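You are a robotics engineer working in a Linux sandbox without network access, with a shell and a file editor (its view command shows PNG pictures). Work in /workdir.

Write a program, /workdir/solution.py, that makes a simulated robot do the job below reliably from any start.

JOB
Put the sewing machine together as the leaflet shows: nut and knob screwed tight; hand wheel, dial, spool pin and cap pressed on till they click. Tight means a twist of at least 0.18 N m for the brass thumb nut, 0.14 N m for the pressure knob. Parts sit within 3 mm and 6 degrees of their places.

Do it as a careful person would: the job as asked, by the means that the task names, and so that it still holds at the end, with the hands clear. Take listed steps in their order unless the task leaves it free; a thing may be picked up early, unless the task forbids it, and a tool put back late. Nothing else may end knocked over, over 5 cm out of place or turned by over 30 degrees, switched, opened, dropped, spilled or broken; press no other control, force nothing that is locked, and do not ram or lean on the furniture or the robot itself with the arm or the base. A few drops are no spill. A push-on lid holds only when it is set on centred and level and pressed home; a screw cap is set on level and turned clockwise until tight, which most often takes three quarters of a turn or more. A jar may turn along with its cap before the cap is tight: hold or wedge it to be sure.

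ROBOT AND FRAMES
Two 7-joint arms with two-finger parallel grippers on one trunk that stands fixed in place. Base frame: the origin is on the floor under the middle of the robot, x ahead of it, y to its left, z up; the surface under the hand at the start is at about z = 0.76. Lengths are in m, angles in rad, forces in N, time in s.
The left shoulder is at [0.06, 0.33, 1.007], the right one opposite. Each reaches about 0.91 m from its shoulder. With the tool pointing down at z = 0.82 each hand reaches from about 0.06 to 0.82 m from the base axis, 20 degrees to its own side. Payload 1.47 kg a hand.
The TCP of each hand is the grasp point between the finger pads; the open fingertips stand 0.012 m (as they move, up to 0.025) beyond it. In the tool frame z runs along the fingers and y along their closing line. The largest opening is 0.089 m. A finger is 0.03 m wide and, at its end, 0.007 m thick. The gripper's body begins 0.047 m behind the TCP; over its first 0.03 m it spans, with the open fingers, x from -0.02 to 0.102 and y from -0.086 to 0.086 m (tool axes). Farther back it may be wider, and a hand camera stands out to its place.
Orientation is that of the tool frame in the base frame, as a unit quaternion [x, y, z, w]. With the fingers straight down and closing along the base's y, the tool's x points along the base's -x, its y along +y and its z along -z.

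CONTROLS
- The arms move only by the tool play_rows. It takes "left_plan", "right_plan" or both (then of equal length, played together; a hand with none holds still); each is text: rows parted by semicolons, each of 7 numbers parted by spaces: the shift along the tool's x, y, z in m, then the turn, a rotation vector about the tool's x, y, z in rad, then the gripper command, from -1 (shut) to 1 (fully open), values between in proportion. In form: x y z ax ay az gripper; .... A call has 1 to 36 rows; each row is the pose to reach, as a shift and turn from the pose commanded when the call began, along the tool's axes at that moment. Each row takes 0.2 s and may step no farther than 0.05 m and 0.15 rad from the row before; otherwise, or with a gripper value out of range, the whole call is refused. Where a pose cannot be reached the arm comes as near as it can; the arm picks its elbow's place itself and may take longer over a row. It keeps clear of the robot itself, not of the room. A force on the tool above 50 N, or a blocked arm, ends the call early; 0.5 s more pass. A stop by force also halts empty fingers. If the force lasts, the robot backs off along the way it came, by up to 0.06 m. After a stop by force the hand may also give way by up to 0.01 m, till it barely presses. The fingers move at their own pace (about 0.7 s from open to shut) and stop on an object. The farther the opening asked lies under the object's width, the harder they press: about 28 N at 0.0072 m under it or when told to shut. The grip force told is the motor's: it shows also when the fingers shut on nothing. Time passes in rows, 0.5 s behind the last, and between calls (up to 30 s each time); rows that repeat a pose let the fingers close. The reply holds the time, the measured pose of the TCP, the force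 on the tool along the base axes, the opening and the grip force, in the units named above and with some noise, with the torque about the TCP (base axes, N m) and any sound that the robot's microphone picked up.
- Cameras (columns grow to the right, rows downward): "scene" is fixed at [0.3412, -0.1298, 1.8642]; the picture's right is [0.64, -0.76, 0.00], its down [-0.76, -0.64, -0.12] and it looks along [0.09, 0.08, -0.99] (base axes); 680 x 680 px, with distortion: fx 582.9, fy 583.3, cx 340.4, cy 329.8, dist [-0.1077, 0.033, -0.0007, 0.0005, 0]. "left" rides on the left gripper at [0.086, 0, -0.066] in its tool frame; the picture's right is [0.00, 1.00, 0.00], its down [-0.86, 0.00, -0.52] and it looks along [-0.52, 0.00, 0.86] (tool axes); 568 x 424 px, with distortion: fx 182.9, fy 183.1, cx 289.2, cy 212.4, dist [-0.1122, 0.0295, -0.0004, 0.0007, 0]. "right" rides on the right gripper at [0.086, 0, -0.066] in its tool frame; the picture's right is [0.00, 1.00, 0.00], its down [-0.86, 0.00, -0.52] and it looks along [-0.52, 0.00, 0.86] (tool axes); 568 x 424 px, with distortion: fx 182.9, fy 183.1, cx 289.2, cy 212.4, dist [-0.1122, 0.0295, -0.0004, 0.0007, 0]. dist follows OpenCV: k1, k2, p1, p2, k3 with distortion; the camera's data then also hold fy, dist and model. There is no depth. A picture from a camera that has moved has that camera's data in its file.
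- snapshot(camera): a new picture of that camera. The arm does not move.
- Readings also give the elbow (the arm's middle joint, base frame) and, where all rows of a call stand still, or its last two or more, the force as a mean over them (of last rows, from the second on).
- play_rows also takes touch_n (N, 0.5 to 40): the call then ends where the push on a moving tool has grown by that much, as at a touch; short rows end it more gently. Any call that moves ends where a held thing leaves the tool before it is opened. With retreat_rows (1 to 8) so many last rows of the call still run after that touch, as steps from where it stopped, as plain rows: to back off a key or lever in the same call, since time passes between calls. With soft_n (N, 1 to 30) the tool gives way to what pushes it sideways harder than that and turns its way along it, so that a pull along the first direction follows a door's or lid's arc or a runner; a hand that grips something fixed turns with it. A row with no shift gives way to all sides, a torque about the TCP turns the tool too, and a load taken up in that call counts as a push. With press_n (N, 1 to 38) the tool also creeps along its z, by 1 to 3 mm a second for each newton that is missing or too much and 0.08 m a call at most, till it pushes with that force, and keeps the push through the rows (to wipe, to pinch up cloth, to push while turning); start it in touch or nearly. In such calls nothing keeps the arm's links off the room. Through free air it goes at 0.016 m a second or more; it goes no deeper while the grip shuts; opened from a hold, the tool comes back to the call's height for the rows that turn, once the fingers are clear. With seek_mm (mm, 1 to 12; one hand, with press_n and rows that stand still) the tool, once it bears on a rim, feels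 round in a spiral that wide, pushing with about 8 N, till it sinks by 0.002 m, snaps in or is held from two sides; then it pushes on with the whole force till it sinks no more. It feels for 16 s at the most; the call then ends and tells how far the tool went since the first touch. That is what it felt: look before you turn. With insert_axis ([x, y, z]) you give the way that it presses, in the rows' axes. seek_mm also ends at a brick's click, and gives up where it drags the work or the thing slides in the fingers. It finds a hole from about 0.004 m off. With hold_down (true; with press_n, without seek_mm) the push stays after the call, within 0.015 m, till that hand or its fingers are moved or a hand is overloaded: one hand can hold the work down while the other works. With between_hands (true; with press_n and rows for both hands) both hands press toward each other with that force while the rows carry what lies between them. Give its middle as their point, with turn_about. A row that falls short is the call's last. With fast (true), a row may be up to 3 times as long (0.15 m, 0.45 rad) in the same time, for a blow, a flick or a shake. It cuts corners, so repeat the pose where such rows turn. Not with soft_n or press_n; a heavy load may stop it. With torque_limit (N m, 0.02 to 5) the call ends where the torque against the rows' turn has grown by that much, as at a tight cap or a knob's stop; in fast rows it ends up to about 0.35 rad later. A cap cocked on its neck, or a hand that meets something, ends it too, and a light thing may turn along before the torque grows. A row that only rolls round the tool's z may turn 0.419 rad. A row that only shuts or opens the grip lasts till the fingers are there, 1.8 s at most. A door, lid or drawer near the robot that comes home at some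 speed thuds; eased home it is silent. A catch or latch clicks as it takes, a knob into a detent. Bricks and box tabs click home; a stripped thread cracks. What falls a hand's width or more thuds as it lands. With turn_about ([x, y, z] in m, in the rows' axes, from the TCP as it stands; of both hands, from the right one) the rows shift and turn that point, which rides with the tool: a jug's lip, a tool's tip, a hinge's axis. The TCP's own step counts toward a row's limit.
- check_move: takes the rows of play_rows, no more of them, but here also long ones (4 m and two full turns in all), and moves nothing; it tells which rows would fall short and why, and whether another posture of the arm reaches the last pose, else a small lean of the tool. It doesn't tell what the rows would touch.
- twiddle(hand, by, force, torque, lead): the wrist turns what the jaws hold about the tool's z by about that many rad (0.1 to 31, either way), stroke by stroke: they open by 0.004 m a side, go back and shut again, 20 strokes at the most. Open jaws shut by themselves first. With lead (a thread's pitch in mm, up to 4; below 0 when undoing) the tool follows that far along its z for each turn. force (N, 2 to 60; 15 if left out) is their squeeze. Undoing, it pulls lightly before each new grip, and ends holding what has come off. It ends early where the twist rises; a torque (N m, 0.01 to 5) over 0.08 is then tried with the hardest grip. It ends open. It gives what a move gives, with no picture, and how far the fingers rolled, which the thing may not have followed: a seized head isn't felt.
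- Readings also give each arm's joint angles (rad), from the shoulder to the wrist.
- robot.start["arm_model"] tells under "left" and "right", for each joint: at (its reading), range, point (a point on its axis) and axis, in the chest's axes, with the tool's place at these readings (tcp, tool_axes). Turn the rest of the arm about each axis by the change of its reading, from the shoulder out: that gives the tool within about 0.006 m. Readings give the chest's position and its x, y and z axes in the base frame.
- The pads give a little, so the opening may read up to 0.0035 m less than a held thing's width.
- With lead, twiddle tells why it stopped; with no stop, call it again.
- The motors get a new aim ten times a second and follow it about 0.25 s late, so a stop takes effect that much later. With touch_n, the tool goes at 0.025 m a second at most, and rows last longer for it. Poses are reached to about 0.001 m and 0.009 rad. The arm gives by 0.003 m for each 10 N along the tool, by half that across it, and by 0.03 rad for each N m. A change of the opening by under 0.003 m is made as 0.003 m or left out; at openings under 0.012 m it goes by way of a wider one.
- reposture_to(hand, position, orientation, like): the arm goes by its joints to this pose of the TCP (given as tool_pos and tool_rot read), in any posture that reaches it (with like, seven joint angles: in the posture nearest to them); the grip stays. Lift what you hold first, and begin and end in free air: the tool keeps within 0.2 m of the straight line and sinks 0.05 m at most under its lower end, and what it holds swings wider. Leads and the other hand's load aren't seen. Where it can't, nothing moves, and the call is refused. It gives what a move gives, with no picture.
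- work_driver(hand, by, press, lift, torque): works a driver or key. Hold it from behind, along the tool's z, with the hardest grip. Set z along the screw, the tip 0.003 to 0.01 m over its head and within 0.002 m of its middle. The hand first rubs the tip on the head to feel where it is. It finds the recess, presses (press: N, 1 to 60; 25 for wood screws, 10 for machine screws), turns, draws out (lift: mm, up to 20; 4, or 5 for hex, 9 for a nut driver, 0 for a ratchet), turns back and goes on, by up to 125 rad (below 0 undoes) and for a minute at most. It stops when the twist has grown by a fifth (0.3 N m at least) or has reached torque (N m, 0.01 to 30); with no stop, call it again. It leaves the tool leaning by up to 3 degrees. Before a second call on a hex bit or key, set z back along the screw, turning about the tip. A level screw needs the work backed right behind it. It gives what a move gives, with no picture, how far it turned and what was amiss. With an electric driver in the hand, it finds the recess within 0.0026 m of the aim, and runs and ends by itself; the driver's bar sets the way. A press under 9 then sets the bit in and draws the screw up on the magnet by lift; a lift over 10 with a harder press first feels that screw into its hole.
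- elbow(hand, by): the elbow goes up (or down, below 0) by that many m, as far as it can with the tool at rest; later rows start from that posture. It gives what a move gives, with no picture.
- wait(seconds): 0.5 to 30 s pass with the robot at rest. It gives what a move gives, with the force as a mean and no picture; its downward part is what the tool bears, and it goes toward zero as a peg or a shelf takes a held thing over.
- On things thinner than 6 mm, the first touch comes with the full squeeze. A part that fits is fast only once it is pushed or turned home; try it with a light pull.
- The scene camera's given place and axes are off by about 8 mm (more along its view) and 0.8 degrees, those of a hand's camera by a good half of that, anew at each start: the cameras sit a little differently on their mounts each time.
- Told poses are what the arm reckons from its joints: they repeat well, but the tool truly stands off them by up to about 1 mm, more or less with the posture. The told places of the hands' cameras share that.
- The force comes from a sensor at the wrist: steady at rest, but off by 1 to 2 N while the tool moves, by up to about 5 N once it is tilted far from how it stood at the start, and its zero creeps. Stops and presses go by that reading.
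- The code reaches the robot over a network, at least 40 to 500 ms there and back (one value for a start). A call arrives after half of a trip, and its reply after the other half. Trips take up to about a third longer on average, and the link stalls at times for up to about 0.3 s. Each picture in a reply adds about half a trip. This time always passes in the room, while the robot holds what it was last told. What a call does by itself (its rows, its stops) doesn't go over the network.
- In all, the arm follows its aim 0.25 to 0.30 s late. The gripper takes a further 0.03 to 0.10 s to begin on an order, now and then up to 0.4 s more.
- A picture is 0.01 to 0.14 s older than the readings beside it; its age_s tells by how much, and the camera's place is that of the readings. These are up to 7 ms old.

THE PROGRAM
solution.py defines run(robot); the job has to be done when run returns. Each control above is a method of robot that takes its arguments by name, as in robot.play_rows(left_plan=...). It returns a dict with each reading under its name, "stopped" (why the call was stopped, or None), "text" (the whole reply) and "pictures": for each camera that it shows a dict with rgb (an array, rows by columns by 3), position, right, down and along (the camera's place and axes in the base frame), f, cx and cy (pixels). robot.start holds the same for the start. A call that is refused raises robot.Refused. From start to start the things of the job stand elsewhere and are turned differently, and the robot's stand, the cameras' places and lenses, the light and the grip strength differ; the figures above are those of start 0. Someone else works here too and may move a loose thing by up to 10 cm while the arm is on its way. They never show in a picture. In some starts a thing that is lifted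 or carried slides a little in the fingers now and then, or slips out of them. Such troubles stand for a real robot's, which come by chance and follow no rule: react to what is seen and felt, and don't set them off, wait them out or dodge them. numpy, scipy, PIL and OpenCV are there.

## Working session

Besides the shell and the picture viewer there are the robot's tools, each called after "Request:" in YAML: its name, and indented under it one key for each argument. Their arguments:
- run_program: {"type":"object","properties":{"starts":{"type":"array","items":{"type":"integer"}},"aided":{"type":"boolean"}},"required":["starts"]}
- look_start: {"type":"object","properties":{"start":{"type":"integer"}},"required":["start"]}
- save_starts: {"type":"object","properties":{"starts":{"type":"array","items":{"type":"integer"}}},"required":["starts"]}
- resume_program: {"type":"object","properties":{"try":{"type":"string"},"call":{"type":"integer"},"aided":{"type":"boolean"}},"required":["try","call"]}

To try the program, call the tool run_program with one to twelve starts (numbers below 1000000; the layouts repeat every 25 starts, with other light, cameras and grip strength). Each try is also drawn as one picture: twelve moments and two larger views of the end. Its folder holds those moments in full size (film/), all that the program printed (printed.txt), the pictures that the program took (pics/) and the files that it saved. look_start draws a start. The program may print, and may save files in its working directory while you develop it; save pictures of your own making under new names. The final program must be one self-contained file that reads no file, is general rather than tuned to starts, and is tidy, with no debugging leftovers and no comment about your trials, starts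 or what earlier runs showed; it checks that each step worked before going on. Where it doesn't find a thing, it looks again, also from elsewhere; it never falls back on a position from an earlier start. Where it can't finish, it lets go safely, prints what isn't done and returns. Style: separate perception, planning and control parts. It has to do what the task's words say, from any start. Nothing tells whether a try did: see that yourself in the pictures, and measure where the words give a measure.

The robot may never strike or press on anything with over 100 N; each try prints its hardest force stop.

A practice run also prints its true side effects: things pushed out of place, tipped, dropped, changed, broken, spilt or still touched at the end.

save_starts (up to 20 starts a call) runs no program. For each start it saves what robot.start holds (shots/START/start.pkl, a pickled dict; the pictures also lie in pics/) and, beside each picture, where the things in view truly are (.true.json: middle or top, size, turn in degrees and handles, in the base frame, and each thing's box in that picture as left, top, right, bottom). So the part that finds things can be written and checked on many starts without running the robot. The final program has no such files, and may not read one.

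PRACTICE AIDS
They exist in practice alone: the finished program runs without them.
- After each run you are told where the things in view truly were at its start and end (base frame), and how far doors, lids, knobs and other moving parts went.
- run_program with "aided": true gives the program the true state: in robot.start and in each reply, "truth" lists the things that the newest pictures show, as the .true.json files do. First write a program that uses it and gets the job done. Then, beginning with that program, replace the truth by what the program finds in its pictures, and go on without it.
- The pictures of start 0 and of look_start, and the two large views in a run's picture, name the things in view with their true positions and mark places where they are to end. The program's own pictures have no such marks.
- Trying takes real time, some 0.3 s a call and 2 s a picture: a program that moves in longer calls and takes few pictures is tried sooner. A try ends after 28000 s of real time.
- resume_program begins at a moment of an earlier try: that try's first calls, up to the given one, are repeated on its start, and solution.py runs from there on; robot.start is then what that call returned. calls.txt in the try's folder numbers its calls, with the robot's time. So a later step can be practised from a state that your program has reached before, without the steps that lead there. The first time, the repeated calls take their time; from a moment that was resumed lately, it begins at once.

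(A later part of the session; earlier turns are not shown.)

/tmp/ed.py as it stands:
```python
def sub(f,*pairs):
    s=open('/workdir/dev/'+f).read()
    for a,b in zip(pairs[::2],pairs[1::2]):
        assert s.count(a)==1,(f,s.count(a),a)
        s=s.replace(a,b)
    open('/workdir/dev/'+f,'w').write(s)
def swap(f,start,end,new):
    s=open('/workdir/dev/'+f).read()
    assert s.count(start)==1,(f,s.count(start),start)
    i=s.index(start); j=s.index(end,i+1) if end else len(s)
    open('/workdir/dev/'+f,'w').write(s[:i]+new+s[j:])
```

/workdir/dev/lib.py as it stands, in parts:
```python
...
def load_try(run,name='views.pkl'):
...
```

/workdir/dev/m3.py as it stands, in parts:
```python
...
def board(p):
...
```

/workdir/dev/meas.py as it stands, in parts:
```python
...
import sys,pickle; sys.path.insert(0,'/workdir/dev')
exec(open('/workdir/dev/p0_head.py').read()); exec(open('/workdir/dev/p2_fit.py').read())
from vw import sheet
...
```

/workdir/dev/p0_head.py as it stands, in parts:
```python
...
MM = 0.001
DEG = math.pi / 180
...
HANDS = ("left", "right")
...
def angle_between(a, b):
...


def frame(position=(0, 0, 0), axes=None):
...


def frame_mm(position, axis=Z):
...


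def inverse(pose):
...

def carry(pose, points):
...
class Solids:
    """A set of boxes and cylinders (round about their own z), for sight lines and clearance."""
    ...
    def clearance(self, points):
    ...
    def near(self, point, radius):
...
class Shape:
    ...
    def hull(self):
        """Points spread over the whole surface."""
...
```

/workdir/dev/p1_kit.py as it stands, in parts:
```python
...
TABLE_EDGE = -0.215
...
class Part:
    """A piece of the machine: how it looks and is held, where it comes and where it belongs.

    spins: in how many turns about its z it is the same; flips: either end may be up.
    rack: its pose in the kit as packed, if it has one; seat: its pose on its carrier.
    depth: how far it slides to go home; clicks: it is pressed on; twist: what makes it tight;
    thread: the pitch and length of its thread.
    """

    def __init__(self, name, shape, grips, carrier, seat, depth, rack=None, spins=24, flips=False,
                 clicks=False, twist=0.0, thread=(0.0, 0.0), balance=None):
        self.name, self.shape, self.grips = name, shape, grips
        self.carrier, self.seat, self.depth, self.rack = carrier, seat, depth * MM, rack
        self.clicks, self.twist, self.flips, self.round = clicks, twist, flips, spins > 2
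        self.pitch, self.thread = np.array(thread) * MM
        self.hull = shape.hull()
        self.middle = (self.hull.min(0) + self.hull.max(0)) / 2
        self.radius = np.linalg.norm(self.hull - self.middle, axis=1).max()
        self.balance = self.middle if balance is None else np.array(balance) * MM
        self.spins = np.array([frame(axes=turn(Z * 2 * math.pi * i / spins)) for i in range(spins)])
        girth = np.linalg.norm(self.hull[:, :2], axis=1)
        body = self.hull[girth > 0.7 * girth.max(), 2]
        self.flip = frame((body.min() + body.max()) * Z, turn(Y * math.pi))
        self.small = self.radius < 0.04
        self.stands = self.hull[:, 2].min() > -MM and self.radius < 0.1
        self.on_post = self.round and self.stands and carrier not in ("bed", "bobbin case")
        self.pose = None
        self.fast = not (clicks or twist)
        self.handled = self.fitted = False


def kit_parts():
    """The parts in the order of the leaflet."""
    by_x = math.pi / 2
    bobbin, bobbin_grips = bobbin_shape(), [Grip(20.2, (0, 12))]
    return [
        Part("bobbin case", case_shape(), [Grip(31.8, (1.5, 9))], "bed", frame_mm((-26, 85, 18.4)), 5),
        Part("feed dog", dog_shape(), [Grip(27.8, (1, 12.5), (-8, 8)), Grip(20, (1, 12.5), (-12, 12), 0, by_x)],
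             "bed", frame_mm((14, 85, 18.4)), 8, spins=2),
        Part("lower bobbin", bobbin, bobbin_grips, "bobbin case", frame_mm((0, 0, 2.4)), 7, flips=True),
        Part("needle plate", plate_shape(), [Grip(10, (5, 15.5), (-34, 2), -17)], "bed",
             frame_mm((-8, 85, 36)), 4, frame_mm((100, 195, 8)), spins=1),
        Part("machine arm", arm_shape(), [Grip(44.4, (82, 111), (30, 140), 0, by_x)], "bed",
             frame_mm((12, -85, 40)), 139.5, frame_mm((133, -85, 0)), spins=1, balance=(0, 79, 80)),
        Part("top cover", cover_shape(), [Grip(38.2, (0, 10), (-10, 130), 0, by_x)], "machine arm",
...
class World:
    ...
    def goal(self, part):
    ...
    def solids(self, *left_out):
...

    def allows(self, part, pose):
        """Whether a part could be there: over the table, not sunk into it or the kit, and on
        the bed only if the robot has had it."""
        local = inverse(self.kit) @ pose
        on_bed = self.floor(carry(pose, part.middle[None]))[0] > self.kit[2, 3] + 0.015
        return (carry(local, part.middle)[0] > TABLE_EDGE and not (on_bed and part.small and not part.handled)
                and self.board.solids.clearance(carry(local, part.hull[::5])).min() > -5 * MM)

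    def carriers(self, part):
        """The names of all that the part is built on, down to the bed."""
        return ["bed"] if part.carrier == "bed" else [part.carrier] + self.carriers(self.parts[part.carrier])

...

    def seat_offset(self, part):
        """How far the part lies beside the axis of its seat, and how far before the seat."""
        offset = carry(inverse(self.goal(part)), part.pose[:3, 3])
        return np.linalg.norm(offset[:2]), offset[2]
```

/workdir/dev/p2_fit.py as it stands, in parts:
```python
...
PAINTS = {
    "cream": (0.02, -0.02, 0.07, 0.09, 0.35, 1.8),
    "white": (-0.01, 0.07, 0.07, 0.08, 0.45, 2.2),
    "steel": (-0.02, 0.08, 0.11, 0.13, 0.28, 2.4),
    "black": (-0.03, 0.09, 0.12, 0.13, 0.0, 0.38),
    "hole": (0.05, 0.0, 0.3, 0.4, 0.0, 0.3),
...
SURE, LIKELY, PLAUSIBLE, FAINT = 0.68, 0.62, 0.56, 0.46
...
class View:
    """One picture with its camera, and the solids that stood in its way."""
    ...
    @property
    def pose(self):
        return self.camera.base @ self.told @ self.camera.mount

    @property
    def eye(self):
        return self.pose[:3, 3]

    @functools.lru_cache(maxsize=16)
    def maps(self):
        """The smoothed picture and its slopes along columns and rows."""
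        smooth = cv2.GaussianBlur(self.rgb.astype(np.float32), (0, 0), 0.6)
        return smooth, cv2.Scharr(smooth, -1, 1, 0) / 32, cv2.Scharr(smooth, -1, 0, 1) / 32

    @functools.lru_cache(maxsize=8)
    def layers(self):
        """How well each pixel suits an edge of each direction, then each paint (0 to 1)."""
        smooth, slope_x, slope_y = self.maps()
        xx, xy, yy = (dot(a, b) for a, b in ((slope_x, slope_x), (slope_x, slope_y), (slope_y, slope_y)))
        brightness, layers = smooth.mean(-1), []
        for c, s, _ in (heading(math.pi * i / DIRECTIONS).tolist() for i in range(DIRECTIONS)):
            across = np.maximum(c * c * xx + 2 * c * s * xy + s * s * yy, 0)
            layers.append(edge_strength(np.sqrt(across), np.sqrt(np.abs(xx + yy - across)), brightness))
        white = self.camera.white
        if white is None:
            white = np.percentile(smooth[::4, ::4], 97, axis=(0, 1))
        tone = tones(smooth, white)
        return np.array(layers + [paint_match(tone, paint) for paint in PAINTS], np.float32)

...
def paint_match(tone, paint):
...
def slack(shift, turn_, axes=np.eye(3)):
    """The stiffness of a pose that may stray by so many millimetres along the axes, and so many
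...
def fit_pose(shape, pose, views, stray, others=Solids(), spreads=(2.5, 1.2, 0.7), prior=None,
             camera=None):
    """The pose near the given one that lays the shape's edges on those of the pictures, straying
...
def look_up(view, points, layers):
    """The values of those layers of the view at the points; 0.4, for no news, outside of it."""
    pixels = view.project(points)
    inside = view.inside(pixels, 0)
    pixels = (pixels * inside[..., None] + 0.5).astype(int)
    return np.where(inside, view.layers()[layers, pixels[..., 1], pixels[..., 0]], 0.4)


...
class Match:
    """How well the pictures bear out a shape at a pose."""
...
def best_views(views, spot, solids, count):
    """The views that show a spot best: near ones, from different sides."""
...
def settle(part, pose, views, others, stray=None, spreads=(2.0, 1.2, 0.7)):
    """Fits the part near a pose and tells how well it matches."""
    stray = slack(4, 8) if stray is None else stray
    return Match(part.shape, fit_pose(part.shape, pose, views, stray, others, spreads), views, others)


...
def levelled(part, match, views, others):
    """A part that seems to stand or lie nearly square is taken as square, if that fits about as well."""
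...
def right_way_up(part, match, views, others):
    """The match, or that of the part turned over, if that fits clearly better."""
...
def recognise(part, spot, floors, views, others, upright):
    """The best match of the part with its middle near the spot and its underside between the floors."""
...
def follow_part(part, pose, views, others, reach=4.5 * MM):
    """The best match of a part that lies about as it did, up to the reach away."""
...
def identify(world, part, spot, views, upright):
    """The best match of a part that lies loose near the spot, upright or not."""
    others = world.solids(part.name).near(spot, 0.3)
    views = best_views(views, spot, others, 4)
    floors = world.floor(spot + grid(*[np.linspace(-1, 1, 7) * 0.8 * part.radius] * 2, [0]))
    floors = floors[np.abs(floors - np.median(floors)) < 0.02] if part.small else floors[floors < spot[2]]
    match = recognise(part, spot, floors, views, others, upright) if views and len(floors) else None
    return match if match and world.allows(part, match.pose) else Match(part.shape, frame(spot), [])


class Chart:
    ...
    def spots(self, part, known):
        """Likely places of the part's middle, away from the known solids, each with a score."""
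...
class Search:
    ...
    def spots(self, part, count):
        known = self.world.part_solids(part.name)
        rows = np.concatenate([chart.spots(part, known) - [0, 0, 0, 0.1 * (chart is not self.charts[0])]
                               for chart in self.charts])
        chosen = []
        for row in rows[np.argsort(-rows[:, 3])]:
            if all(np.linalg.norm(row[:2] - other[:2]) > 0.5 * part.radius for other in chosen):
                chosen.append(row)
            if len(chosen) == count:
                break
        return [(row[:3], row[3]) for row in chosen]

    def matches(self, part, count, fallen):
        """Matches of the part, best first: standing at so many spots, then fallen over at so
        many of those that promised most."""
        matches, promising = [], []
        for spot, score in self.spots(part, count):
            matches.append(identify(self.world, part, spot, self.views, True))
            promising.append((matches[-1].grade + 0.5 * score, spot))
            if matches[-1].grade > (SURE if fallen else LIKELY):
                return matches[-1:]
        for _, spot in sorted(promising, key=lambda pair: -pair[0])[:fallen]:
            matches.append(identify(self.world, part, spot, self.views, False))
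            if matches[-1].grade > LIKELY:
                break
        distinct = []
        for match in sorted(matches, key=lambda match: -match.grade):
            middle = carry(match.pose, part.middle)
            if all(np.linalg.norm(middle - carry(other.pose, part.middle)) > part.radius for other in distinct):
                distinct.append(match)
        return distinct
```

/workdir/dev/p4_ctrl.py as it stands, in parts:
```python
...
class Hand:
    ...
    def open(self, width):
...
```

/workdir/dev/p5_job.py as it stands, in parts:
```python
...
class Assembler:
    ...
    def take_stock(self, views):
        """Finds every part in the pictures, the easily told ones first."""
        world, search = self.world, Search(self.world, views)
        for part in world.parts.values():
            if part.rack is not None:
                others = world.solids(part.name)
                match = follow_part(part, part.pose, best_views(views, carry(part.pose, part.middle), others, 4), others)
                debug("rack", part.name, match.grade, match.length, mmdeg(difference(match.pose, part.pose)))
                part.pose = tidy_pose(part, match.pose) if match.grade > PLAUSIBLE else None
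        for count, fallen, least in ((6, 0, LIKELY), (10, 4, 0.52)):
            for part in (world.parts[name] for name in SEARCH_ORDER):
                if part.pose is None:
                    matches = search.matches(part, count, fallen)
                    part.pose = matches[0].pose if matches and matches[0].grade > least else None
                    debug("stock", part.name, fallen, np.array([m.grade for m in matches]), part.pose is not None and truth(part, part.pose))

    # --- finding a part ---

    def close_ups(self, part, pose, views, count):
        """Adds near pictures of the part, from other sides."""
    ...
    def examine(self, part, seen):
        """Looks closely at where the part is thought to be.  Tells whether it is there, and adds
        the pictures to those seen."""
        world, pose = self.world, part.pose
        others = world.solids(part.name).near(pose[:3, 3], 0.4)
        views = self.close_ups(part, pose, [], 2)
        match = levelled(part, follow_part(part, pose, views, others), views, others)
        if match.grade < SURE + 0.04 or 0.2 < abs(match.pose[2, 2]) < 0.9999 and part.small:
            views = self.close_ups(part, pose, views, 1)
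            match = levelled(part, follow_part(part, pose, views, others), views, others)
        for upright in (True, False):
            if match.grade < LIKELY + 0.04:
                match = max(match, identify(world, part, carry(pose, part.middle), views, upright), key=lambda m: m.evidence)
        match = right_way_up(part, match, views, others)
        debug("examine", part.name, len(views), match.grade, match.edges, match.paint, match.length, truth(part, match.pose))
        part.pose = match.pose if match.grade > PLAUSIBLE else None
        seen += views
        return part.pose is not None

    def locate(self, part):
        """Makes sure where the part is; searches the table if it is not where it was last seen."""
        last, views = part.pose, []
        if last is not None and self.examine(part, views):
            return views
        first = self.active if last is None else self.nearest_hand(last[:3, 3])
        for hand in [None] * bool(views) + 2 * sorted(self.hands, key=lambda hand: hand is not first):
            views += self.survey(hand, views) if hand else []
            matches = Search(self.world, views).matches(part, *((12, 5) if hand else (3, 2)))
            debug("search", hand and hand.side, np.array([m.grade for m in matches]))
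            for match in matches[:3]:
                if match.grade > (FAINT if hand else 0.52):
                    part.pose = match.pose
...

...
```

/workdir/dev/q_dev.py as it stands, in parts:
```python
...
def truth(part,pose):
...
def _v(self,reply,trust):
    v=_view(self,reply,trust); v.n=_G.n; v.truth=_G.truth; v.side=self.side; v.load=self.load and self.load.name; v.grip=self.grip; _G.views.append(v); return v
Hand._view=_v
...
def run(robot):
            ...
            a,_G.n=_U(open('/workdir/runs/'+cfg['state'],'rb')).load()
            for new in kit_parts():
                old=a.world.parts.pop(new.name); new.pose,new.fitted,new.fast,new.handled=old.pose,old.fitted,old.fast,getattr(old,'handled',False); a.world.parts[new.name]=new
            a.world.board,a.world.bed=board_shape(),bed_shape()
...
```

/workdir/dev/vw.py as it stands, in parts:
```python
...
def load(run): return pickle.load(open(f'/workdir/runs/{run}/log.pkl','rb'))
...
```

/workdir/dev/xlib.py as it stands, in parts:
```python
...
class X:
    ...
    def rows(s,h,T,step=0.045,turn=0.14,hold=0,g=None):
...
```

View /tmp/a.png

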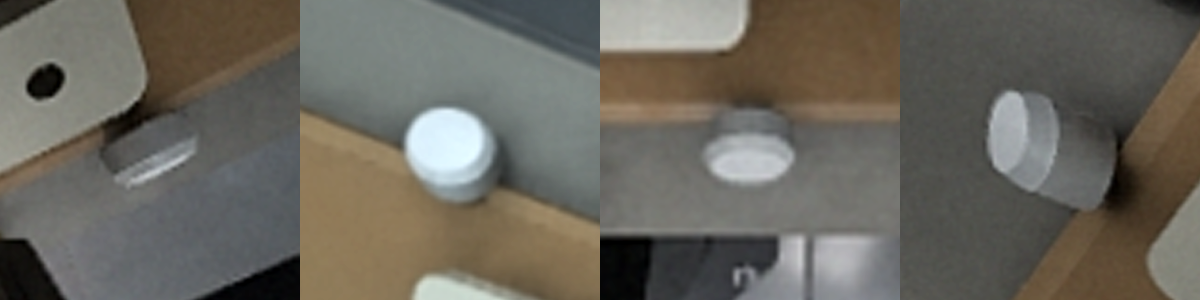

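```bash
cd /workdir/dev; cat > /tmp/e3.py <<'EOF'
exec(open('/tmp/ed.py').read())
sub('p2_fit.py',
'''    match = recognise(part, spot, floors, views, others, upright) if views and len(floors) else None
    return match if match and world.allows(part, match.pose) else Match(part.shape, frame(spot), [])
''','''    if not views or not len(floors):
        return Match(part.shape, frame(spot), [])
    return recognise(part, spot, floors, views, others, upright)
''',
'''    """Fits the part near a pose and tells how well it matches."""
    stray = slack(4, 8) if stray is None else stray
    return Match(part.shape, fit_pose(part.shape, pose, views, stray, others, spreads), views, others)
''','''    """Fits the part near a pose and tells how well it matches.  Long straight edges count for
    less, since other things have them too."""
    stray = slack(4, 8) if stray is None else stray
    match = Match(part.shape, fit_pose(part.shape, pose, views, stray, others, spreads), views, others)
    match.grade -= 0.0 if part.small or part.round else 0.08
    return match
''',
'''        chosen = []
''','''        rows, chosen = rows[part.handled | ~self.world.over_bed(rows[:, :3])], []
''')
swap('p2_fit.py','    def matches(self, part',None,'''    def matches(self, part, count, fallen, enough=LIKELY):
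        """Matches of the part, best first: standing at so many spots, then fallen over at so
        many of those that promised most, till one is good enough."""
        matches, promising = [], []

        def try_spot(spot, upright):
            match = identify(self.world, part, spot, self.views, upright)
            matches.extend([match] * bool(self.world.allows(part, match.pose)))
            return match.grade

        def best():
            return max((match.grade for match in matches), default=0.0)

        for spot, score in self.spots(part, count):
            if best() < LIKELY:
                promising.append((try_spot(spot, True) + 0.5 * score, spot))
        for rank, (_, spot) in enumerate(sorted(promising, key=lambda pair: -pair[0])[:fallen]):
            if best() < (enough if rank else LIKELY):
                try_spot(spot, False)
        distinct = []
        for match in sorted(matches, key=lambda match: -match.grade):
            middle = carry(match.pose, part.middle)
            if all(np.linalg.norm(middle - carry(other.pose, part.middle)) > part.radius for other in distinct):
                distinct.append(match)
        return distinct
''')
swap('p1_kit.py','    def allows(','    def carriers(','''    def over_bed(self, points):
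        return (np.abs(carry(inverse(self.pose("bed")), points)[..., :2]) < np.abs(self.bed.skin[:, :2]).max(0)).all(-1)

    def allows(self, part, pose):
        """Whether a part could be there: over the table, not sunk into it or the kit, and on
        the bed only if the robot has had it."""
        local = inverse(self.kit) @ pose
        return (carry(local, part.middle)[0] > TABLE_EDGE
                and (part.handled or not self.over_bed(carry(pose, part.middle)))
                and self.board.solids.clearance(carry(local, part.hull[::5])).min() > -5 * MM)

''')
sub('p5_job.py',
'''                match = max(match, identify(world, part, carry(pose, part.middle), views, upright), key=lambda m: m.evidence)
''','''                other = identify(world, part, carry(pose, part.middle), views, upright)
                match = other if other.evidence > match.evidence and world.allows(part, other.pose) else match
''',
'''search.matches(part, count, fallen)
''','''search.matches(part, count, fallen, 0.54)
''',
'''part.pose is not None and truth(part, part.pose))
''','''part.pose is not None and truth(part, part.pose))
        for part in world.parts.values():
            if part.pose is None and part.rack is not None:
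                part.pose = world.kit @ part.rack
''',
'''        first = self.active if last is None''','''        if part.rack is not None and not part.handled:
            part.pose = self.world.kit @ part.rack
            if self.examine(part, views):
                return views
        first = self.active if last is None''')
EOF
python /tmp/e3.py && ./build.sh q_dev.py
cat > /tmp/t35.py <<'EOF'
# evidence for flips, and grades at empty seats
exec(open('/workdir/dev/lib.py').read())
import re
for run in sys.argv[1:]:
    a,V=load_try(run); print(run)
    st=sorted(glob.glob(f'/workdir/runs/{run}/state_*.pkl'),key=lambda f:int(f.split('_')[-1][:-4])); ns=[int(f.split('_')[-1][:-4]) for f in st]
    for line in open(f'/workdir/runs/{run}/printed.txt',errors='ignore'):
        m=re.match(r'\[(\d+) .*examine (.*?) (\d) (\S+) .* at \[(.*?)\] tilt (\S+) ERR \[(.*?)\] true tilt (\d+)',line)
        if not m: continue
        n,name,k=int(m[1]),m[2],int(m[3]); part=a.world.parts[name]
        if part.flips or not part.small or np.abs(np.array(m[7].split(),float)).max()>10: continue
        i=max(j for j,x in enumerate(ns) if x<n); b,_=load_try(run,st[i].split('/')[-1]); w=b.world; part=w.parts[name]; part.handled=True
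        views=[V[j] for j in sorted(V) if j<=n][-k:]; c=np.array(m[5].split(),float)*MM
        others=w.solids(name).near(c,.4)
        cands=[p for p in (part.pose,w.goal(part)) if p is not None and np.linalg.norm(carry(p,part.middle)-c)<.006]
        if cands: mt=follow_part(part,cands[0],views,others)
        else: mt=max((identify(w,part,c,views,u) for u in (True,False)),key=lambda m:m.evidence)
        mt=levelled(part,mt,views,others)
        over=levelled(part,settle(part,mt.pose@part.flip,views,others),views,others)
        print(n,name,'true tilt',m[8],'tilt %.0f grade %.2f/%.2f  gain %.3f'%(angle_between(mt.pose[:3,2],Z)/DEG,mt.grade,over.grade,(over.evidence-mt.evidence)/mt.length),flush=True)
EOF
export OMP_NUM_THREADS=1; (python /tmp/t35.py 019_start69  > /tmp/o1 2>&1 &  python /tmp/t35.py 019_start50 019_start64 > /tmp/o2 2>&1; wait); cat /tmp/o1 /tmp/o2
```

```text
2502 ../solution.py
019_start69
62 bobbin case true tilt 0 tilt 0 grade 0.84/0.74  gain -0.096
84 bobbin case true tilt 0 tilt 0 grade 0.74/0.53  gain -0.062
142 feed dog true tilt 24 tilt 26 grade 0.68/0.59  gain -0.154
166 feed dog true tilt 0 tilt 0 grade 0.70/0.64  gain -0.146
279 brass thumb nut true tilt 0 tilt 0 grade 0.77/0.68  gain -0.109
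316 brass thumb nut true tilt 0 tilt 0 grade 0.78/0.59  gain -0.178
324 pressure knob true tilt 90 tilt 90 grade 0.72/0.53  gain -0.234
344 pressure knob true tilt 0 tilt 0 grade 0.73/0.68  gain -0.150
369 pressure knob true tilt 0 tilt 0 grade 0.72/0.71  gain -0.078
402 pressure knob true tilt 0 tilt 0 grade 0.75/0.70  gain -0.153
440 spool pin true tilt 0 tilt 0 grade 0.79/0.73  gain -0.379
479 spool pin true tilt 0 tilt 0 grade 0.72/0.60  gain -0.384
486 tension dial true tilt 90 tilt 90 grade 0.78/0.72  gain -0.134
525 tension dial true tilt 90 tilt 90 grade 0.81/0.76  gain 0.054
529 hand wheel true tilt 90 tilt 90 grade 0.79/0.70  gain -0.152
572 hand wheel true tilt 90 tilt 90 grade 0.80/0.78  gain -0.058
668 spool cap true tilt 35 tilt 35 grade 0.81/0.57  gain -0.307
727 spool cap true tilt 180 tilt 180 grade 0.79/0.59  gain -0.258
748 spool cap true tilt 180 tilt 180 grade 0.80/0.67  gain -0.152
754 spool cap true tilt 180 tilt 180 grade 0.75/0.59  gain -0.166
761 spool cap true tilt 180 tilt 180 grade 0.77/0.56  gain -0.228
770 spool cap true tilt 180 tilt 180 grade 0.79/0.56  gain -0.305
780 spool cap true tilt 180 tilt 180 grade 0.74/0.61  gain -0.125
788 spool cap true tilt 180 tilt 180 grade 0.80/0.63  gain -0.203
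019_start50
64 bobbin case true tilt 23 tilt 24 grade 0.77/0.66  gain -0.092
88 bobbin case true tilt 0 tilt 0 grade 0.75/0.55  gain -0.095
96 feed dog true tilt 22 tilt 23 grade 0.61/0.58  gain -0.074
118 feed dog true tilt 0 tilt 0 grade 0.74/0.63  gain -0.167
248 brass thumb nut true tilt 0 tilt 0 grade 0.82/0.61  gain -0.283
273 brass thumb nut true tilt 0 tilt 0 grade 0.74/0.64  gain -0.111
310 brass thumb nut true tilt 0 tilt 0 grade 0.78/0.62  gain -0.209
319 pressure knob true tilt 0 tilt 0 grade 0.70/0.64  gain -0.146
342 pressure knob true tilt 0 tilt 0 grade 0.64/0.63  gain -0.076
378 pressure knob true tilt 0 tilt 0 grade 0.67/0.67  gain -0.040
418 spool pin true tilt 0 tilt 0 grade 0.83/0.74  gain -0.435
452 spool pin true tilt 0 tilt 0 grade 0.74/0.65  gain -0.347
457 tension dial true tilt 90 tilt 88 grade 0.75/0.65  gain -0.202
499 tension dial true tilt 90 tilt 90 grade 0.74/0.70  gain 0.081
505 hand wheel true tilt 90 tilt 90 grade 0.75/0.66  gain -0.145
572 hand wheel true tilt 23 tilt 23 grade 0.82/0.79  gain -0.145
614 hand wheel true tilt 90 tilt 90 grade 0.80/0.80  gain -0.044
705 spool cap true tilt 0 tilt 0 grade 0.77/0.66  gain -0.216
739 spool cap true tilt 0 tilt 0 grade 0.70/0.65  gain -0.097
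019_start64
60 bobbin case true tilt 1 tilt 0 grade 0.72/0.58  gain -0.080
86 bobbin case true tilt 0 tilt 0 grade 0.70/0.55  gain -0.047
92 feed dog true tilt 90 tilt 90 grade 0.60/0.54  gain -0.095
116 feed dog true tilt 0 tilt 0 grade 0.63/0.59  gain -0.103
139 feed dog true tilt 0 tilt 0 grade 0.68/0.60  gain -0.140
286 brass thumb nut true tilt 0 tilt 0 grade 0.72/0.63  gain -0.082
320 brass thumb nut true tilt 0 tilt 0 grade 0.83/0.69  gain -0.157
327 pressure knob true tilt 0 tilt 0 grade 0.67/0.62  gain -0.138
360 pressure knob true tilt 0 tilt 0 grade 0.72/0.68  gain -0.144
398 spool pin true tilt 0 tilt 0 grade 0.82/0.72  gain -0.488
440 spool pin true tilt 0 tilt 0 grade 0.61/0.53  gain -0.295
447 tension dial true tilt 90 tilt 90 grade 0.69/0.64  gain -0.102
482 tension dial true tilt 90 tilt 90 grade 0.78/0.74  gain 0.025
487 hand wheel true tilt 90 tilt 90 grade 0.74/0.64  gain -0.127
498 hand wheel true tilt 104 tilt 104 grade 0.81/0.72  gain -0.114
542 hand wheel true tilt 90 tilt 90 grade 0.83/0.81  gain -0.047
678 spool cap true tilt 27 tilt 27 grade 0.84/0.75  gain -0.196
708 spool cap true tilt 0 tilt 0 grade 0.61/0.59  gain -0.057
```

```bash
cd /workdir; cat > /tmp/t36.py <<'EOF'
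exec(open('/workdir/dev/lib.py').read())
res={}
for run in sys.argv[1:]:
    a,V=load_try(run)
    st=sorted(glob.glob(f'/workdir/runs/{run}/state_*.pkl'),key=lambda f:int(f.split('_')[-1][:-4])); ns=[int(f.split('_')[-1][:-4]) for f in st]
    names=list(a.world.parts)
    for i,name in enumerate(names):
        if i+1>=len(ns): break
        w=load_try(run,st[i].split('/')[-1])[0].world; part=w.parts[name]; g=w.goal(part)
        lo=0 if part.carrier=='bed' else ns[names.index(part.carrier)+1]-10
        for tag,pose,vs,ww in (('seat',g,[v for k,v in V.items() if lo<k<=ns[i] and v.load is None],w),)+((('rack',w.kit@part.rack,[v for k,v in V.items() if k>ns[i+1] and v.load is None],a.world),) if part.rack is not None else ()):
            if not vs: continue
            others=ww.solids(name).near(pose[:3,3],.4)
            views=best_views(vs,carry(pose,part.balance),others,3)
            if not views: continue
            m=levelled(part,follow_part(part,pose,views,others),views,others)
            res.setdefault((name,tag),[]).append(f'{m.grade:.2f}/{m.edges:.2f}/{m.length:.0f}')
for k,v in res.items(): print(k,*v)
EOF
OMP_NUM_THREADS=1 python /tmp/t36.py 019_start69 019_start50 019_start64
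```

```text
('bobbin case', 'seat') 0.54/0.44/560 0.47/0.37/579 0.55/0.44/627
('feed dog', 'seat') 0.18/0.20/698 0.28/0.25/565 0.20/0.21/595
('lower bobbin', 'seat') 0.24/0.31/358 0.37/0.46/300 0.34/0.42/403
('needle plate', 'seat') 0.24/0.29/1884 0.29/0.33/1920 0.28/0.30/1789
('needle plate', 'rack') 0.02/0.08/1854 0.06/0.17/1346 0.05/0.12/1724
('machine arm', 'seat') 0.09/0.15/1306 0.12/0.18/788 0.13/0.15/635
('machine arm', 'rack') 0.11/0.16/1014 0.06/0.19/1659 0.09/0.24/1935
('top cover', 'seat') 0.22/0.38/1076 0.28/0.48/1035 0.28/0.51/823
('top cover', 'rack') -0.00/0.08/1821 0.05/0.15/1601 0.03/0.13/1421
('brass thumb nut', 'seat') 0.15/0.20/374 0.17/0.23/356 0.18/0.25/351
('pressure knob', 'seat') 0.20/0.30/540 0.19/0.28/412 0.19/0.26/427
('needle bar', 'seat') 0.19/0.20/431 0.26/0.34/309 0.27/0.32/398
('needle bar', 'rack') 0.29/0.31/198 0.24/0.21/198 0.25/0.24/201
('spool pin', 'seat') 0.23/0.11/490 0.22/0.10/524 0.24/0.13/693
('spool pin', 'rack') 0.18/0.20/473 0.15/0.18/515 0.24/0.27/414
('tension dial', 'seat') 0.19/0.24/544 0.09/0.08/343 0.21/0.27/394
('tension dial', 'rack') 0.16/0.15/778 0.19/0.20/566 0.22/0.25/530
('hand wheel', 'seat') 0.25/0.19/1195 0.34/0.23/1098 0.30/0.19/1408
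('hand wheel', 'rack') 0.15/0.13/1859 0.14/0.17/1304 0.14/0.11/1285
('winder bobbin', 'seat') 0.31/0.20/484 0.32/0.20/465 0.30/0.18/640
('felt pad', 'seat') 0.15/0.22/335 0.13/0.18/701 0.13/0.18/617
('felt pad', 'rack') 0.16/0.23/368 0.14/0.20/488 0.16/0.23/556
('cotton reel', 'seat') 0.10/0.13/1006 0.13/0.16/1163 0.12/0.15/1090
('spool cap', 'seat') 0.25/0.14/871 0.24/0.12/789
```

```bash
cd /workdir/dev; cat > /tmp/e4.py <<'EOF'
exec(open('/tmp/ed.py').read())
sub('p2_fit.py',
"@functools.lru_cache(maxsize=16)","@functools.lru_cache(maxsize=8)",
'''then each paint (0 to 1)."""''','''then each paint (0 to 255)."""''',
"return np.array(layers + [paint_match(tone, paint) for paint in PAINTS], np.float32)",
"return np.array([np.uint8(255 * layer + 0.5) for layer in layers + [paint_match(tone, paint) for paint in PAINTS]])",
"view.layers()[layers, pixels[..., 1], pixels[..., 0]], 0.4)","view.layers()[layers, pixels[..., 1], pixels[..., 0]] / 255, 0.4)")
sub('p1_kit.py',
'''    def seat_offset(''','''    def at_seat(self, part, pose):
        goal = self.goal(part)
        return goal is not None and np.linalg.norm(carry(pose, part.middle) - carry(goal, part.middle)) < 5 * MM

    def seat_offset(''',
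"thread=(0.0, 0.0), balance=None):","thread=(0.0, 0.0), balance=None, blends=False):",
"    thread: the pitch and length of its thread.\n","    thread: the pitch and length of its thread; blends: its empty seat looks much like it.\n",
"        self.pitch, self.thread = ","        self.blends = blends\n        self.pitch, self.thread = ",
"frame_mm((-26, 85, 18.4)), 5),","frame_mm((-26, 85, 18.4)), 5,\n             blends=True),")
sub('p5_job.py',
'''        match = right_way_up(part, match, views, others)
''','''        if world.at_seat(part, match.pose):
            least = 0.6 if part.blends else FAINT
        else:
            match = right_way_up(part, match, views, others)
            least = 0.5 if part.rack is not None and np.linalg.norm((match.pose - world.kit @ part.rack)[:3, 3]) < 5 * MM else PLAUSIBLE
''',
"part.pose = match.pose if match.grade > PLAUSIBLE else None\n        seen","part.pose = match.pose if match.grade > least else None\n        seen")
sub('q_dev.py',"_G.views.append(v); return v","""f=open('views.bin','ab'); pickle.dump({k:(vars(x) if k=='blockers' else x) for k,x in vars(v).items() if k!='camera'},f); f.close(); return v""")
sub('lib.py',"""    for new in kit_parts():
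        old=a.world.parts[new.name];""","""    if name=='views.pkl' and not V:
        f=open(glob.glob(f'/workdir/runs/{run}*/views.bin')[0],'rb')
        try:
            while True:
                v=View.__new__(View); vars(v).update(pickle.load(f)); b=Solids(); vars(b).update(v.blockers); v.blockers=b; v.camera=a.hands[HANDS.index(v.side)].camera; V.append(v)
        except EOFError: pass
    for new in kit_parts():
        old=a.world.parts[new.name]; new.handled=getattr(old,'handled',False);""")
EOF
python /tmp/e4.py && ./build.sh q_dev.py; cat cfg.json; df -h /workdir | tail -1; du -sh /workdir/runs; tail -2 /tmp/mem.log; pgrep -af mem.log
```

```text
2512 ../solution.py
{"until":null,"state":null}
/dev/vda        252G  3.6G   78G   5% /
2.1G	/workdir/runs
Mem:            3984        1167        2292          13         751        2817
Mem:            3984         741        2664          13         804        3242
```

```bash
nohup sh -c 'while true; do free -m | grep Mem >> /tmp/mem.log; sleep 30; done' >/dev/null 2>&1 & : > /tmp/mem.log
```

```text
(no output)
```

Request:
run_program:
  starts: [76,77,79,80,82,91,93,95]
  aided: true

```text
start 76: the program ran to its end; ended at 1448 s after 559 calls; force stops 0; side effects: none; picture: runs/020_start76/film.png
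truly, at the start (base frame, m): feed dog middle [0.433, 0.292, 0.777], turned -78.0 degrees; bobbin case middle [0.268, 0.33, 0.764], turned -172.0 degrees; pink bobbin middle [0.522, 0.475, 0.766], turned -83.0 degrees; pink bobbin middle [0.274, 0.229, 0.77], turned -95.0 degrees; needle plate middle [0.666, 0.36, 0.773], turned 78.0 degrees; machine arm middle [0.589, 0.099, 0.834], turned -90.0 degrees; top cover middle [0.33, 0.102, 0.79], turned -90.0 degrees; needle bar middle [0.565, 0.38, 0.836], turned -90.0 degrees; felt pad middle [0.33, -0.1, 0.779], turned -90.0 degrees; pink cotton reel middle [0.345, -0.222, 0.789], turned 140.0 degrees; brass thumb nut middle [0.39, -0.099, 0.776], turned -173.0 degrees; pressure knob middle [0.609, 0.453, 0.773], turned 23.0 degrees; hand wheel middle [0.566, -0.118, 0.805], turned -180.0 degrees; tension dial middle [0.325, 0.3, 0.783], turned -90.0 degrees; spool pin middle [0.565, -0.185, 0.805], turned -90.0 degrees; spool cap middle [0.333, -0.038, 0.775], turned -25.0 degrees
truly, at the end (base frame, m): pink bobbin middle [0.366, 0.265, 0.775], turned 76.0 degrees; needle plate middle [0.448, 0.186, 0.813], turned -90.0 degrees; machine arm middle [0.471, 0.1, 0.874], turned -91.0 degrees; top cover middle [0.469, 0.075, 0.937], turned -91.0 degrees; needle bar middle [0.457, 0.186, 0.884], turned 28.0 degrees; felt pad middle [0.33, -0.1, 0.779], turned -90.0 degrees; pink cotton reel middle [0.345, -0.222, 0.789], turned 140.0 degrees; brass thumb nut middle [0.468, 0.016, 0.941], turned 87.0 degrees; pressure knob middle [0.486, 0.185, 0.938], turned 25.0 degrees; hand wheel middle [0.468, -0.011, 0.899], turned 179.0 degrees; tension dial middle [0.442, 0.121, 0.904], turned -91.0 degrees; spool pin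 middle [0.469, 0.067, 0.959], turned -151.0 degrees; spool cap middle [0.333, -0.038, 0.775], turned -25.0 degrees

start 77: the program ran to its end; ended at 421 s after 172 calls; force stops 0; side effects: none; picture: runs/020_start77/film.png
truly, at the start (base frame, m): feed dog middle [0.819, 0.285, 0.768], turned 115.0 degrees; bobbin case middle [0.543, 0.066, 0.773], turned 170.0 degrees; pink bobbin middle [0.81, 0.229, 0.766], turned 70.0 degrees; pink bobbin middle [0.437, 0.175, 0.775], turned 47.0 degrees; needle plate middle [0.705, 0.095, 0.785], turned -90.0 degrees; machine arm middle [0.738, -0.101, 0.834], turned -90.0 degrees; top cover middle [0.427, -0.066, 0.781], turned -85.0 degrees; needle bar middle [0.715, 0.18, 0.836], turned -90.0 degrees; felt pad middle [0.48, -0.3, 0.779], turned -90.0 degrees; pink cotton reel middle [0.727, -0.432, 0.789], turned 151.0 degrees; brass thumb nut middle [0.429, -0.294, 0.772], turned -49.0 degrees; pressure knob middle [0.485, 0.153, 0.777], turned -116.0 degrees; hand wheel middle [0.716, -0.318, 0.805], turned -180.0 degrees; tension dial middle [0.475, 0.1, 0.783], turned -90.0 degrees; spool pin middle [0.715, -0.385, 0.805], turned -90.0 degrees; spool cap middle [0.486, -0.178, 0.775], turned -24.0 degrees
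truly, at the end (base frame, m): feed dog middle [0.819, 0.285, 0.768], turned 115.0 degrees; bobbin case middle [0.577, -0.014, 0.794], turned 97.0 degrees; pink bobbin middle [0.81, 0.229, 0.766], turned 70.0 degrees; pink bobbin middle [0.437, 0.175, 0.775], turned 47.0 degrees; needle plate middle [0.705, 0.095, 0.785], turned -90.0 degrees; machine arm middle [0.738, -0.101, 0.834], turned -90.0 degrees; top cover middle [0.427, -0.066, 0.781], turned -85.0 degrees; needle bar middle [0.715, 0.18, 0.836], turned -90.0 degrees; felt pad middle [0.48, -0.3, 0.779], turned -90.0 degrees; pink cotton reel middle [0.727, -0.432, 0.789], turned 151.0 degrees; brass thumb nut middle [0.429, -0.294, 0.772], turned -49.0 degrees; pressure knob middle [0.485, 0.153, 0.777], turned -116.0 degrees; hand wheel middle [0.716, -0.318, 0.805], turned -180.0 degrees; tension dial middle [0.475, 0.1, 0.783], turned -90.0 degrees; spool pin middle [0.715, -0.385, 0.805], turned -90.0 degrees; spool cap middle [0.486, -0.178, 0.775], turned -24.0 degrees

start 79: the program ran to its end; ended at 343 s after 145 calls; force stops 0; side effects: none; picture: runs/020_start79/film.png
truly, at the start (base frame, m): feed dog middle [0.631, 0.287, 0.777], turned 100.0 degrees; bobbin case middle [0.476, 0.142, 0.773], turned -11.0 degrees; pink bobbin middle [0.327, 0.281, 0.771], turned -118.0 degrees; pink bobbin middle [0.328, 0.151, 0.771], turned -27.0 degrees; needle plate middle [0.605, 0.145, 0.785], turned -90.0 degrees; machine arm middle [0.638, -0.051, 0.834], turned -90.0 degrees; top cover middle [0.38, -0.048, 0.79], turned -90.0 degrees; needle bar middle [0.615, 0.23, 0.836], turned -90.0 degrees; felt pad middle [0.38, -0.25, 0.779], turned -90.0 degrees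; pink cotton reel middle [0.367, -0.348, 0.789], turned 21.0 degrees; brass thumb nut middle [0.406, -0.176, 0.776], turned 149.0 degrees; pressure knob middle [0.561, 0.323, 0.768], turned 117.0 degrees; hand wheel middle [0.616, -0.268, 0.805], turned -180.0 degrees; tension dial middle [0.375, 0.15, 0.783], turned -90.0 degrees; spool pin middle [0.615, -0.335, 0.805], turned -90.0 degrees; spool cap middle [0.31, -0.099, 0.766], turned -153.0 degrees
truly, at the end (base frame, m): feed dog middle [0.518, 0.036, 0.795], turned -90.0 degrees; bobbin case middle [0.478, 0.035, 0.791], turned 124.0 degrees; pink bobbin middle [0.328, 0.281, 0.771], turned -119.0 degrees; pink bobbin middle [0.328, 0.151, 0.771], turned -27.0 degrees; needle plate middle [0.605, 0.145, 0.785], turned -90.0 degrees; machine arm middle [0.638, -0.051, 0.834], turned -90.0 degrees; top cover middle [0.38, -0.048, 0.79], turned -90.0 degrees; needle bar middle [0.615, 0.23, 0.836], turned -90.0 degrees; felt pad middle [0.38, -0.25, 0.779], turned -90.0 degrees; pink cotton reel middle [0.367, -0.348, 0.789], turned 21.0 degrees; brass thumb nut middle [0.406, -0.176, 0.776], turned 149.0 degrees; pressure knob middle [0.561, 0.323, 0.768], turned 117.0 degrees; hand wheel middle [0.616, -0.268, 0.805], turned -180.0 degrees; tension dial middle [0.375, 0.15, 0.783], turned -90.0 degrees; spool pin middle [0.615, -0.335, 0.805], turned -90.0 degrees; spool cap middle [0.31, -0.099, 0.766], turned -153.0 degrees

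start 80: the program ran to its end; ended at 3340 s after 1188 calls; force stops 1, the hardest at 50 N; side effects: none; picture: runs/020_start80/film.png
truly, at the start (base frame, m): feed dog middle [0.417, 0.201, 0.777], turned 108.0 degrees; bobbin case middle [0.364, 0.253, 0.764], turned 77.0 degrees; pink bobbin middle [0.662, 0.461, 0.766], turned -132.0 degrees; pink bobbin middle [0.409, 0.115, 0.775], turned -173.0 degrees; needle plate middle [0.655, 0.245, 0.785], turned -90.0 degrees; machine arm middle [0.689, 0.049, 0.834], turned -90.0 degrees; top cover middle [0.405, -0.045, 0.788], turned 89.0 degrees; needle bar middle [0.665, 0.33, 0.836], turned -90.0 degrees; felt pad middle [0.43, -0.15, 0.779], turned -90.0 degrees; pink cotton reel middle [0.6, -0.254, 0.789], turned 85.0 degrees; brass thumb nut middle [0.555, -0.15, 0.776], turned -90.0 degrees; pressure knob middle [0.623, 0.327, 0.777], turned 123.0 degrees; hand wheel middle [0.666, -0.168, 0.805], turned 180.0 degrees; tension dial middle [0.425, 0.25, 0.783], turned -90.0 degrees; spool pin middle [0.665, -0.235, 0.805], turned -90.0 degrees; spool cap middle [0.513, -0.132, 0.775], turned -2.0 degrees
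truly, at the end (base frame, m): pink bobbin middle [0.411, 0.115, 0.775], turned -173.0 degrees; needle plate middle [0.559, 0.133, 0.813], turned -90.0 degrees; machine arm middle [0.581, 0.047, 0.874], turned -92.0 degrees; top cover middle [0.579, 0.023, 0.937], turned -92.0 degrees; needle bar middle [0.568, 0.134, 0.883], turned -93.0 degrees; felt pad middle [0.432, -0.15, 0.779], turned -90.0 degrees; pink cotton reel middle [0.602, -0.254, 0.789], turned 85.0 degrees; brass thumb nut middle [0.577, -0.037, 0.941], turned -177.0 degrees; pressure knob middle [0.599, 0.132, 0.938], turned 156.0 degrees; hand wheel middle [0.667, -0.168, 0.805], turned -180.0 degrees; tension dial middle [0.553, 0.069, 0.904], turned -92.0 degrees; spool pin middle [0.579, 0.015, 0.959], turned -47.0 degrees; spool cap middle [0.515, -0.132, 0.775], turned -2.0 degrees

start 82: the program ran to its end; ended at 1996 s after 793 calls; force stops 0; side effects: none; picture: runs/020_start82/film.png
truly, at the start (base frame, m): feed dog middle [0.429, 0.122, 0.777], turned -62.0 degrees; bobbin case middle [0.726, 0.271, 0.764], turned 42.0 degrees; pink bobbin middle [0.578, 0.247, 0.775], turned 42.0 degrees; pink bobbin middle [0.302, 0.15, 0.766], turned -28.0 degrees; needle plate middle [0.605, 0.145, 0.785], turned -90.0 degrees; machine arm middle [0.638, -0.051, 0.834], turned -90.0 degrees; top cover middle [0.331, -0.219, 0.782], turned -76.0 degrees; needle bar middle [0.615, 0.23, 0.836], turned -90.0 degrees; felt pad middle [0.38, -0.25, 0.779], turned -90.0 degrees; pink cotton reel middle [0.505, -0.372, 0.789], turned -176.0 degrees; brass thumb nut middle [0.519, -0.213, 0.776], turned 93.0 degrees; pressure knob middle [0.314, 0.304, 0.768], turned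 162.0 degrees; hand wheel middle [0.616, -0.268, 0.805], turned -180.0 degrees; tension dial middle [0.375, 0.15, 0.783], turned -90.0 degrees; spool pin middle [0.615, -0.335, 0.805], turned -90.0 degrees; spool cap middle [0.472, -0.239, 0.775], turned 154.0 degrees
truly, at the end (base frame, m): pink bobbin middle [0.518, -0.037, 0.943], turned 160.0 degrees; needle plate middle [0.497, 0.036, 0.813], turned -90.0 degrees; machine arm middle [0.52, -0.05, 0.874], turned -90.0 degrees; top cover middle [0.518, -0.075, 0.937], turned -90.0 degrees; needle bar middle [0.506, 0.036, 0.883], turned 29.0 degrees; felt pad middle [0.518, -0.082, 0.94], turned 179.0 degrees; pink cotton reel middle [0.518, -0.082, 0.962], turned -146.0 degrees; brass thumb nut middle [0.518, -0.134, 0.941], turned -38.0 degrees; pressure knob middle [0.535, 0.036, 0.938], turned 131.0 degrees; hand wheel middle [0.518, -0.161, 0.899], turned 180.0 degrees; tension dial middle [0.491, -0.029, 0.904], turned -90.0 degrees; spool pin middle [0.518, -0.083, 0.959], turned 44.0 degrees; spool cap middle [0.518, -0.083, 0.989], turned -59.0 degrees

start 91: the program ran to its end; ended at 1884 s after 752 calls; force stops 0; side effects: none; picture: runs/020_start91/film.png
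truly, at the start (base frame, m): feed dog middle [0.411, 0.281, 0.768], turned -23.0 degrees; bobbin case middle [0.491, 0.373, 0.773], turned 29.0 degrees; pink bobbin middle [0.737, 0.523, 0.766], turned 174.0 degrees; pink bobbin middle [0.427, 0.385, 0.771], turned -127.0 degrees; needle plate middle [0.705, 0.295, 0.785], turned -90.0 degrees; machine arm middle [0.739, 0.099, 0.834], turned -90.0 degrees; top cover middle [0.463, 0.09, 0.79], turned -100.0 degrees; needle bar middle [0.715, 0.38, 0.836], turned -90.0 degrees; felt pad middle [0.48, -0.1, 0.779], turned -90.0 degrees; pink cotton reel middle [0.487, -0.202, 0.789], turned 89.0 degrees; brass thumb nut middle [0.531, -0.101, 0.776], turned 16.0 degrees; pressure knob middle [0.695, 0.429, 0.777], turned -149.0 degrees; hand wheel middle [0.716, -0.118, 0.805], turned -180.0 degrees; tension dial middle [0.475, 0.3, 0.783], turned -90.0 degrees; spool pin middle [0.715, -0.185, 0.805], turned -90.0 degrees; spool cap middle [0.428, -0.033, 0.772], turned 88.0 degrees
truly, at the end (base frame, m): pink bobbin middle [0.62, 0.114, 0.943], turned -19.0 degrees; needle plate middle [0.599, 0.185, 0.813], turned -90.0 degrees; machine arm middle [0.622, 0.1, 0.874], turned -91.0 degrees; top cover middle [0.62, 0.075, 0.937], turned -91.0 degrees; needle bar middle [0.608, 0.186, 0.884], turned -158.0 degrees; felt pad middle [0.62, 0.067, 0.94], turned 150.0 degrees; pink cotton reel middle [0.621, 0.068, 0.962], turned 118.0 degrees; brass thumb nut middle [0.619, 0.016, 0.941], turned -172.0 degrees; pressure knob middle [0.638, 0.185, 0.938], turned -64.0 degrees; hand wheel middle [0.619, -0.011, 0.899], turned 179.0 degrees; tension dial middle [0.594, 0.121, 0.904], turned -91.0 degrees; spool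 cap middle [0.62, 0.067, 0.989], turned -150.0 degrees

start 93: the program ran to its end; ended at 1928 s after 719 calls; force stops 0; side effects: none; picture: runs/020_start93/film.png
truly, at the start (base frame, m): feed dog middle [0.584, 0.398, 0.774], turned 115.0 degrees; bobbin case middle [0.655, 0.393, 0.773], turned 51.0 degrees; pink bobbin middle [0.319, 0.125, 0.77], turned -91.0 degrees; pink bobbin middle [0.469, 0.268, 0.775], turned 175.0 degrees; needle plate middle [0.605, 0.245, 0.785], turned -90.0 degrees; machine arm middle [0.639, 0.049, 0.834], turned -90.0 degrees; top cover middle [0.325, 0.022, 0.78], turned -93.0 degrees; needle bar middle [0.615, 0.33, 0.836], turned -90.0 degrees; felt pad middle [0.38, -0.15, 0.779], turned -90.0 degrees; pink cotton reel middle [0.45, -0.267, 0.789], turned 52.0 degrees; brass thumb nut middle [0.336, -0.114, 0.776], turned 82.0 degrees; pressure knob middle [0.441, 0.216, 0.777], turned -107.0 degrees; hand wheel middle [0.616, -0.168, 0.805], turned -180.0 degrees; tension dial middle [0.375, 0.25, 0.783], turned -90.0 degrees; spool pin middle [0.615, -0.235, 0.805], turned -90.0 degrees; spool cap middle [0.392, -0.067, 0.775], turned 4.0 degrees
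truly, at the end (base frame, m): pink bobbin middle [0.521, 0.063, 0.943], turned 71.0 degrees; needle plate middle [0.499, 0.136, 0.813], turned -91.0 degrees; machine arm middle [0.522, 0.05, 0.874], turned -91.0 degrees; top cover middle [0.521, 0.025, 0.937], turned -91.0 degrees; needle bar middle [0.509, 0.135, 0.884], turned -119.0 degrees; felt pad middle [0.521, 0.017, 0.94], turned 163.0 degrees; pink cotton reel middle [0.52, 0.018, 0.962], turned -128.0 degrees; brass thumb nut middle [0.519, -0.034, 0.941], turned 171.0 degrees; pressure knob middle [0.538, 0.135, 0.938], turned 55.0 degrees; hand wheel middle [0.519, -0.061, 0.899], turned 179.0 degrees; tension dial middle [0.494, 0.071, 0.904], turned -91.0 degrees; spool cap middle [0.52, 0.017, 0.989], turned 142.0 degrees

start 95: the program ran to its end; ended at 2452 s after 870 calls; force stops 0; side effects: none; picture: runs/020_start95/film.png
truly, at the start (base frame, m): feed dog middle [0.663, 0.331, 0.777], turned -70.0 degrees; bobbin case middle [0.443, 0.25, 0.773], turned -90.0 degrees; pink bobbin middle [0.308, 0.269, 0.766], turned -161.0 degrees; pink bobbin middle [0.536, 0.263, 0.775], turned 87.0 degrees; needle plate middle [0.605, 0.245, 0.785], turned -90.0 degrees; machine arm middle [0.639, 0.049, 0.834], turned -90.0 degrees; top cover middle [0.38, 0.052, 0.79], turned -90.0 degrees; needle bar middle [0.615, 0.33, 0.836], turned -90.0 degrees; felt pad middle [0.38, -0.15, 0.779], turned -90.0 degrees; pink cotton reel middle [0.706, -0.287, 0.772], turned -90.0 degrees; brass thumb nut middle [0.324, -0.138, 0.769], turned 31.0 degrees; pressure knob middle [0.353, 0.206, 0.777], turned 92.0 degrees; hand wheel middle [0.616, -0.168, 0.805], turned -180.0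 degrees; tension dial middle [0.375, 0.25, 0.783], turned -90.0 degrees; spool pin middle [0.615, -0.235, 0.805], turned -90.0 degrees; spool cap middle [0.482, -0.146, 0.775], turned -42.0 degrees
truly, at the end (base frame, m): pink bobbin middle [0.522, 0.063, 0.943], turned 86.0 degrees; needle plate middle [0.498, 0.135, 0.813], turned -90.0 degrees; machine arm middle [0.522, 0.049, 0.874], turned -92.0 degrees; top cover middle [0.52, 0.025, 0.937], turned -92.0 degrees; needle bar middle [0.508, 0.135, 0.883], turned -137.0 degrees; felt pad middle [0.52, 0.016, 0.94], turned -166.0 degrees; pink cotton reel middle [0.521, 0.017, 0.962], turned -23.0 degrees; brass thumb nut middle [0.518, -0.035, 0.941], turned -130.0 degrees; pressure knob middle [0.539, 0.135, 0.938], turned 164.0 degrees; hand wheel middle [0.517, -0.062, 0.899], turned 179.0 degrees; tension dial middle [0.494, 0.071, 0.904], turned -92.0 degrees; spool pin middle [0.52, 0.017, 0.959], turned -122.0 degrees; spool cap middle [0.52, 0.017, 0.989], turned 61.0 degrees
```

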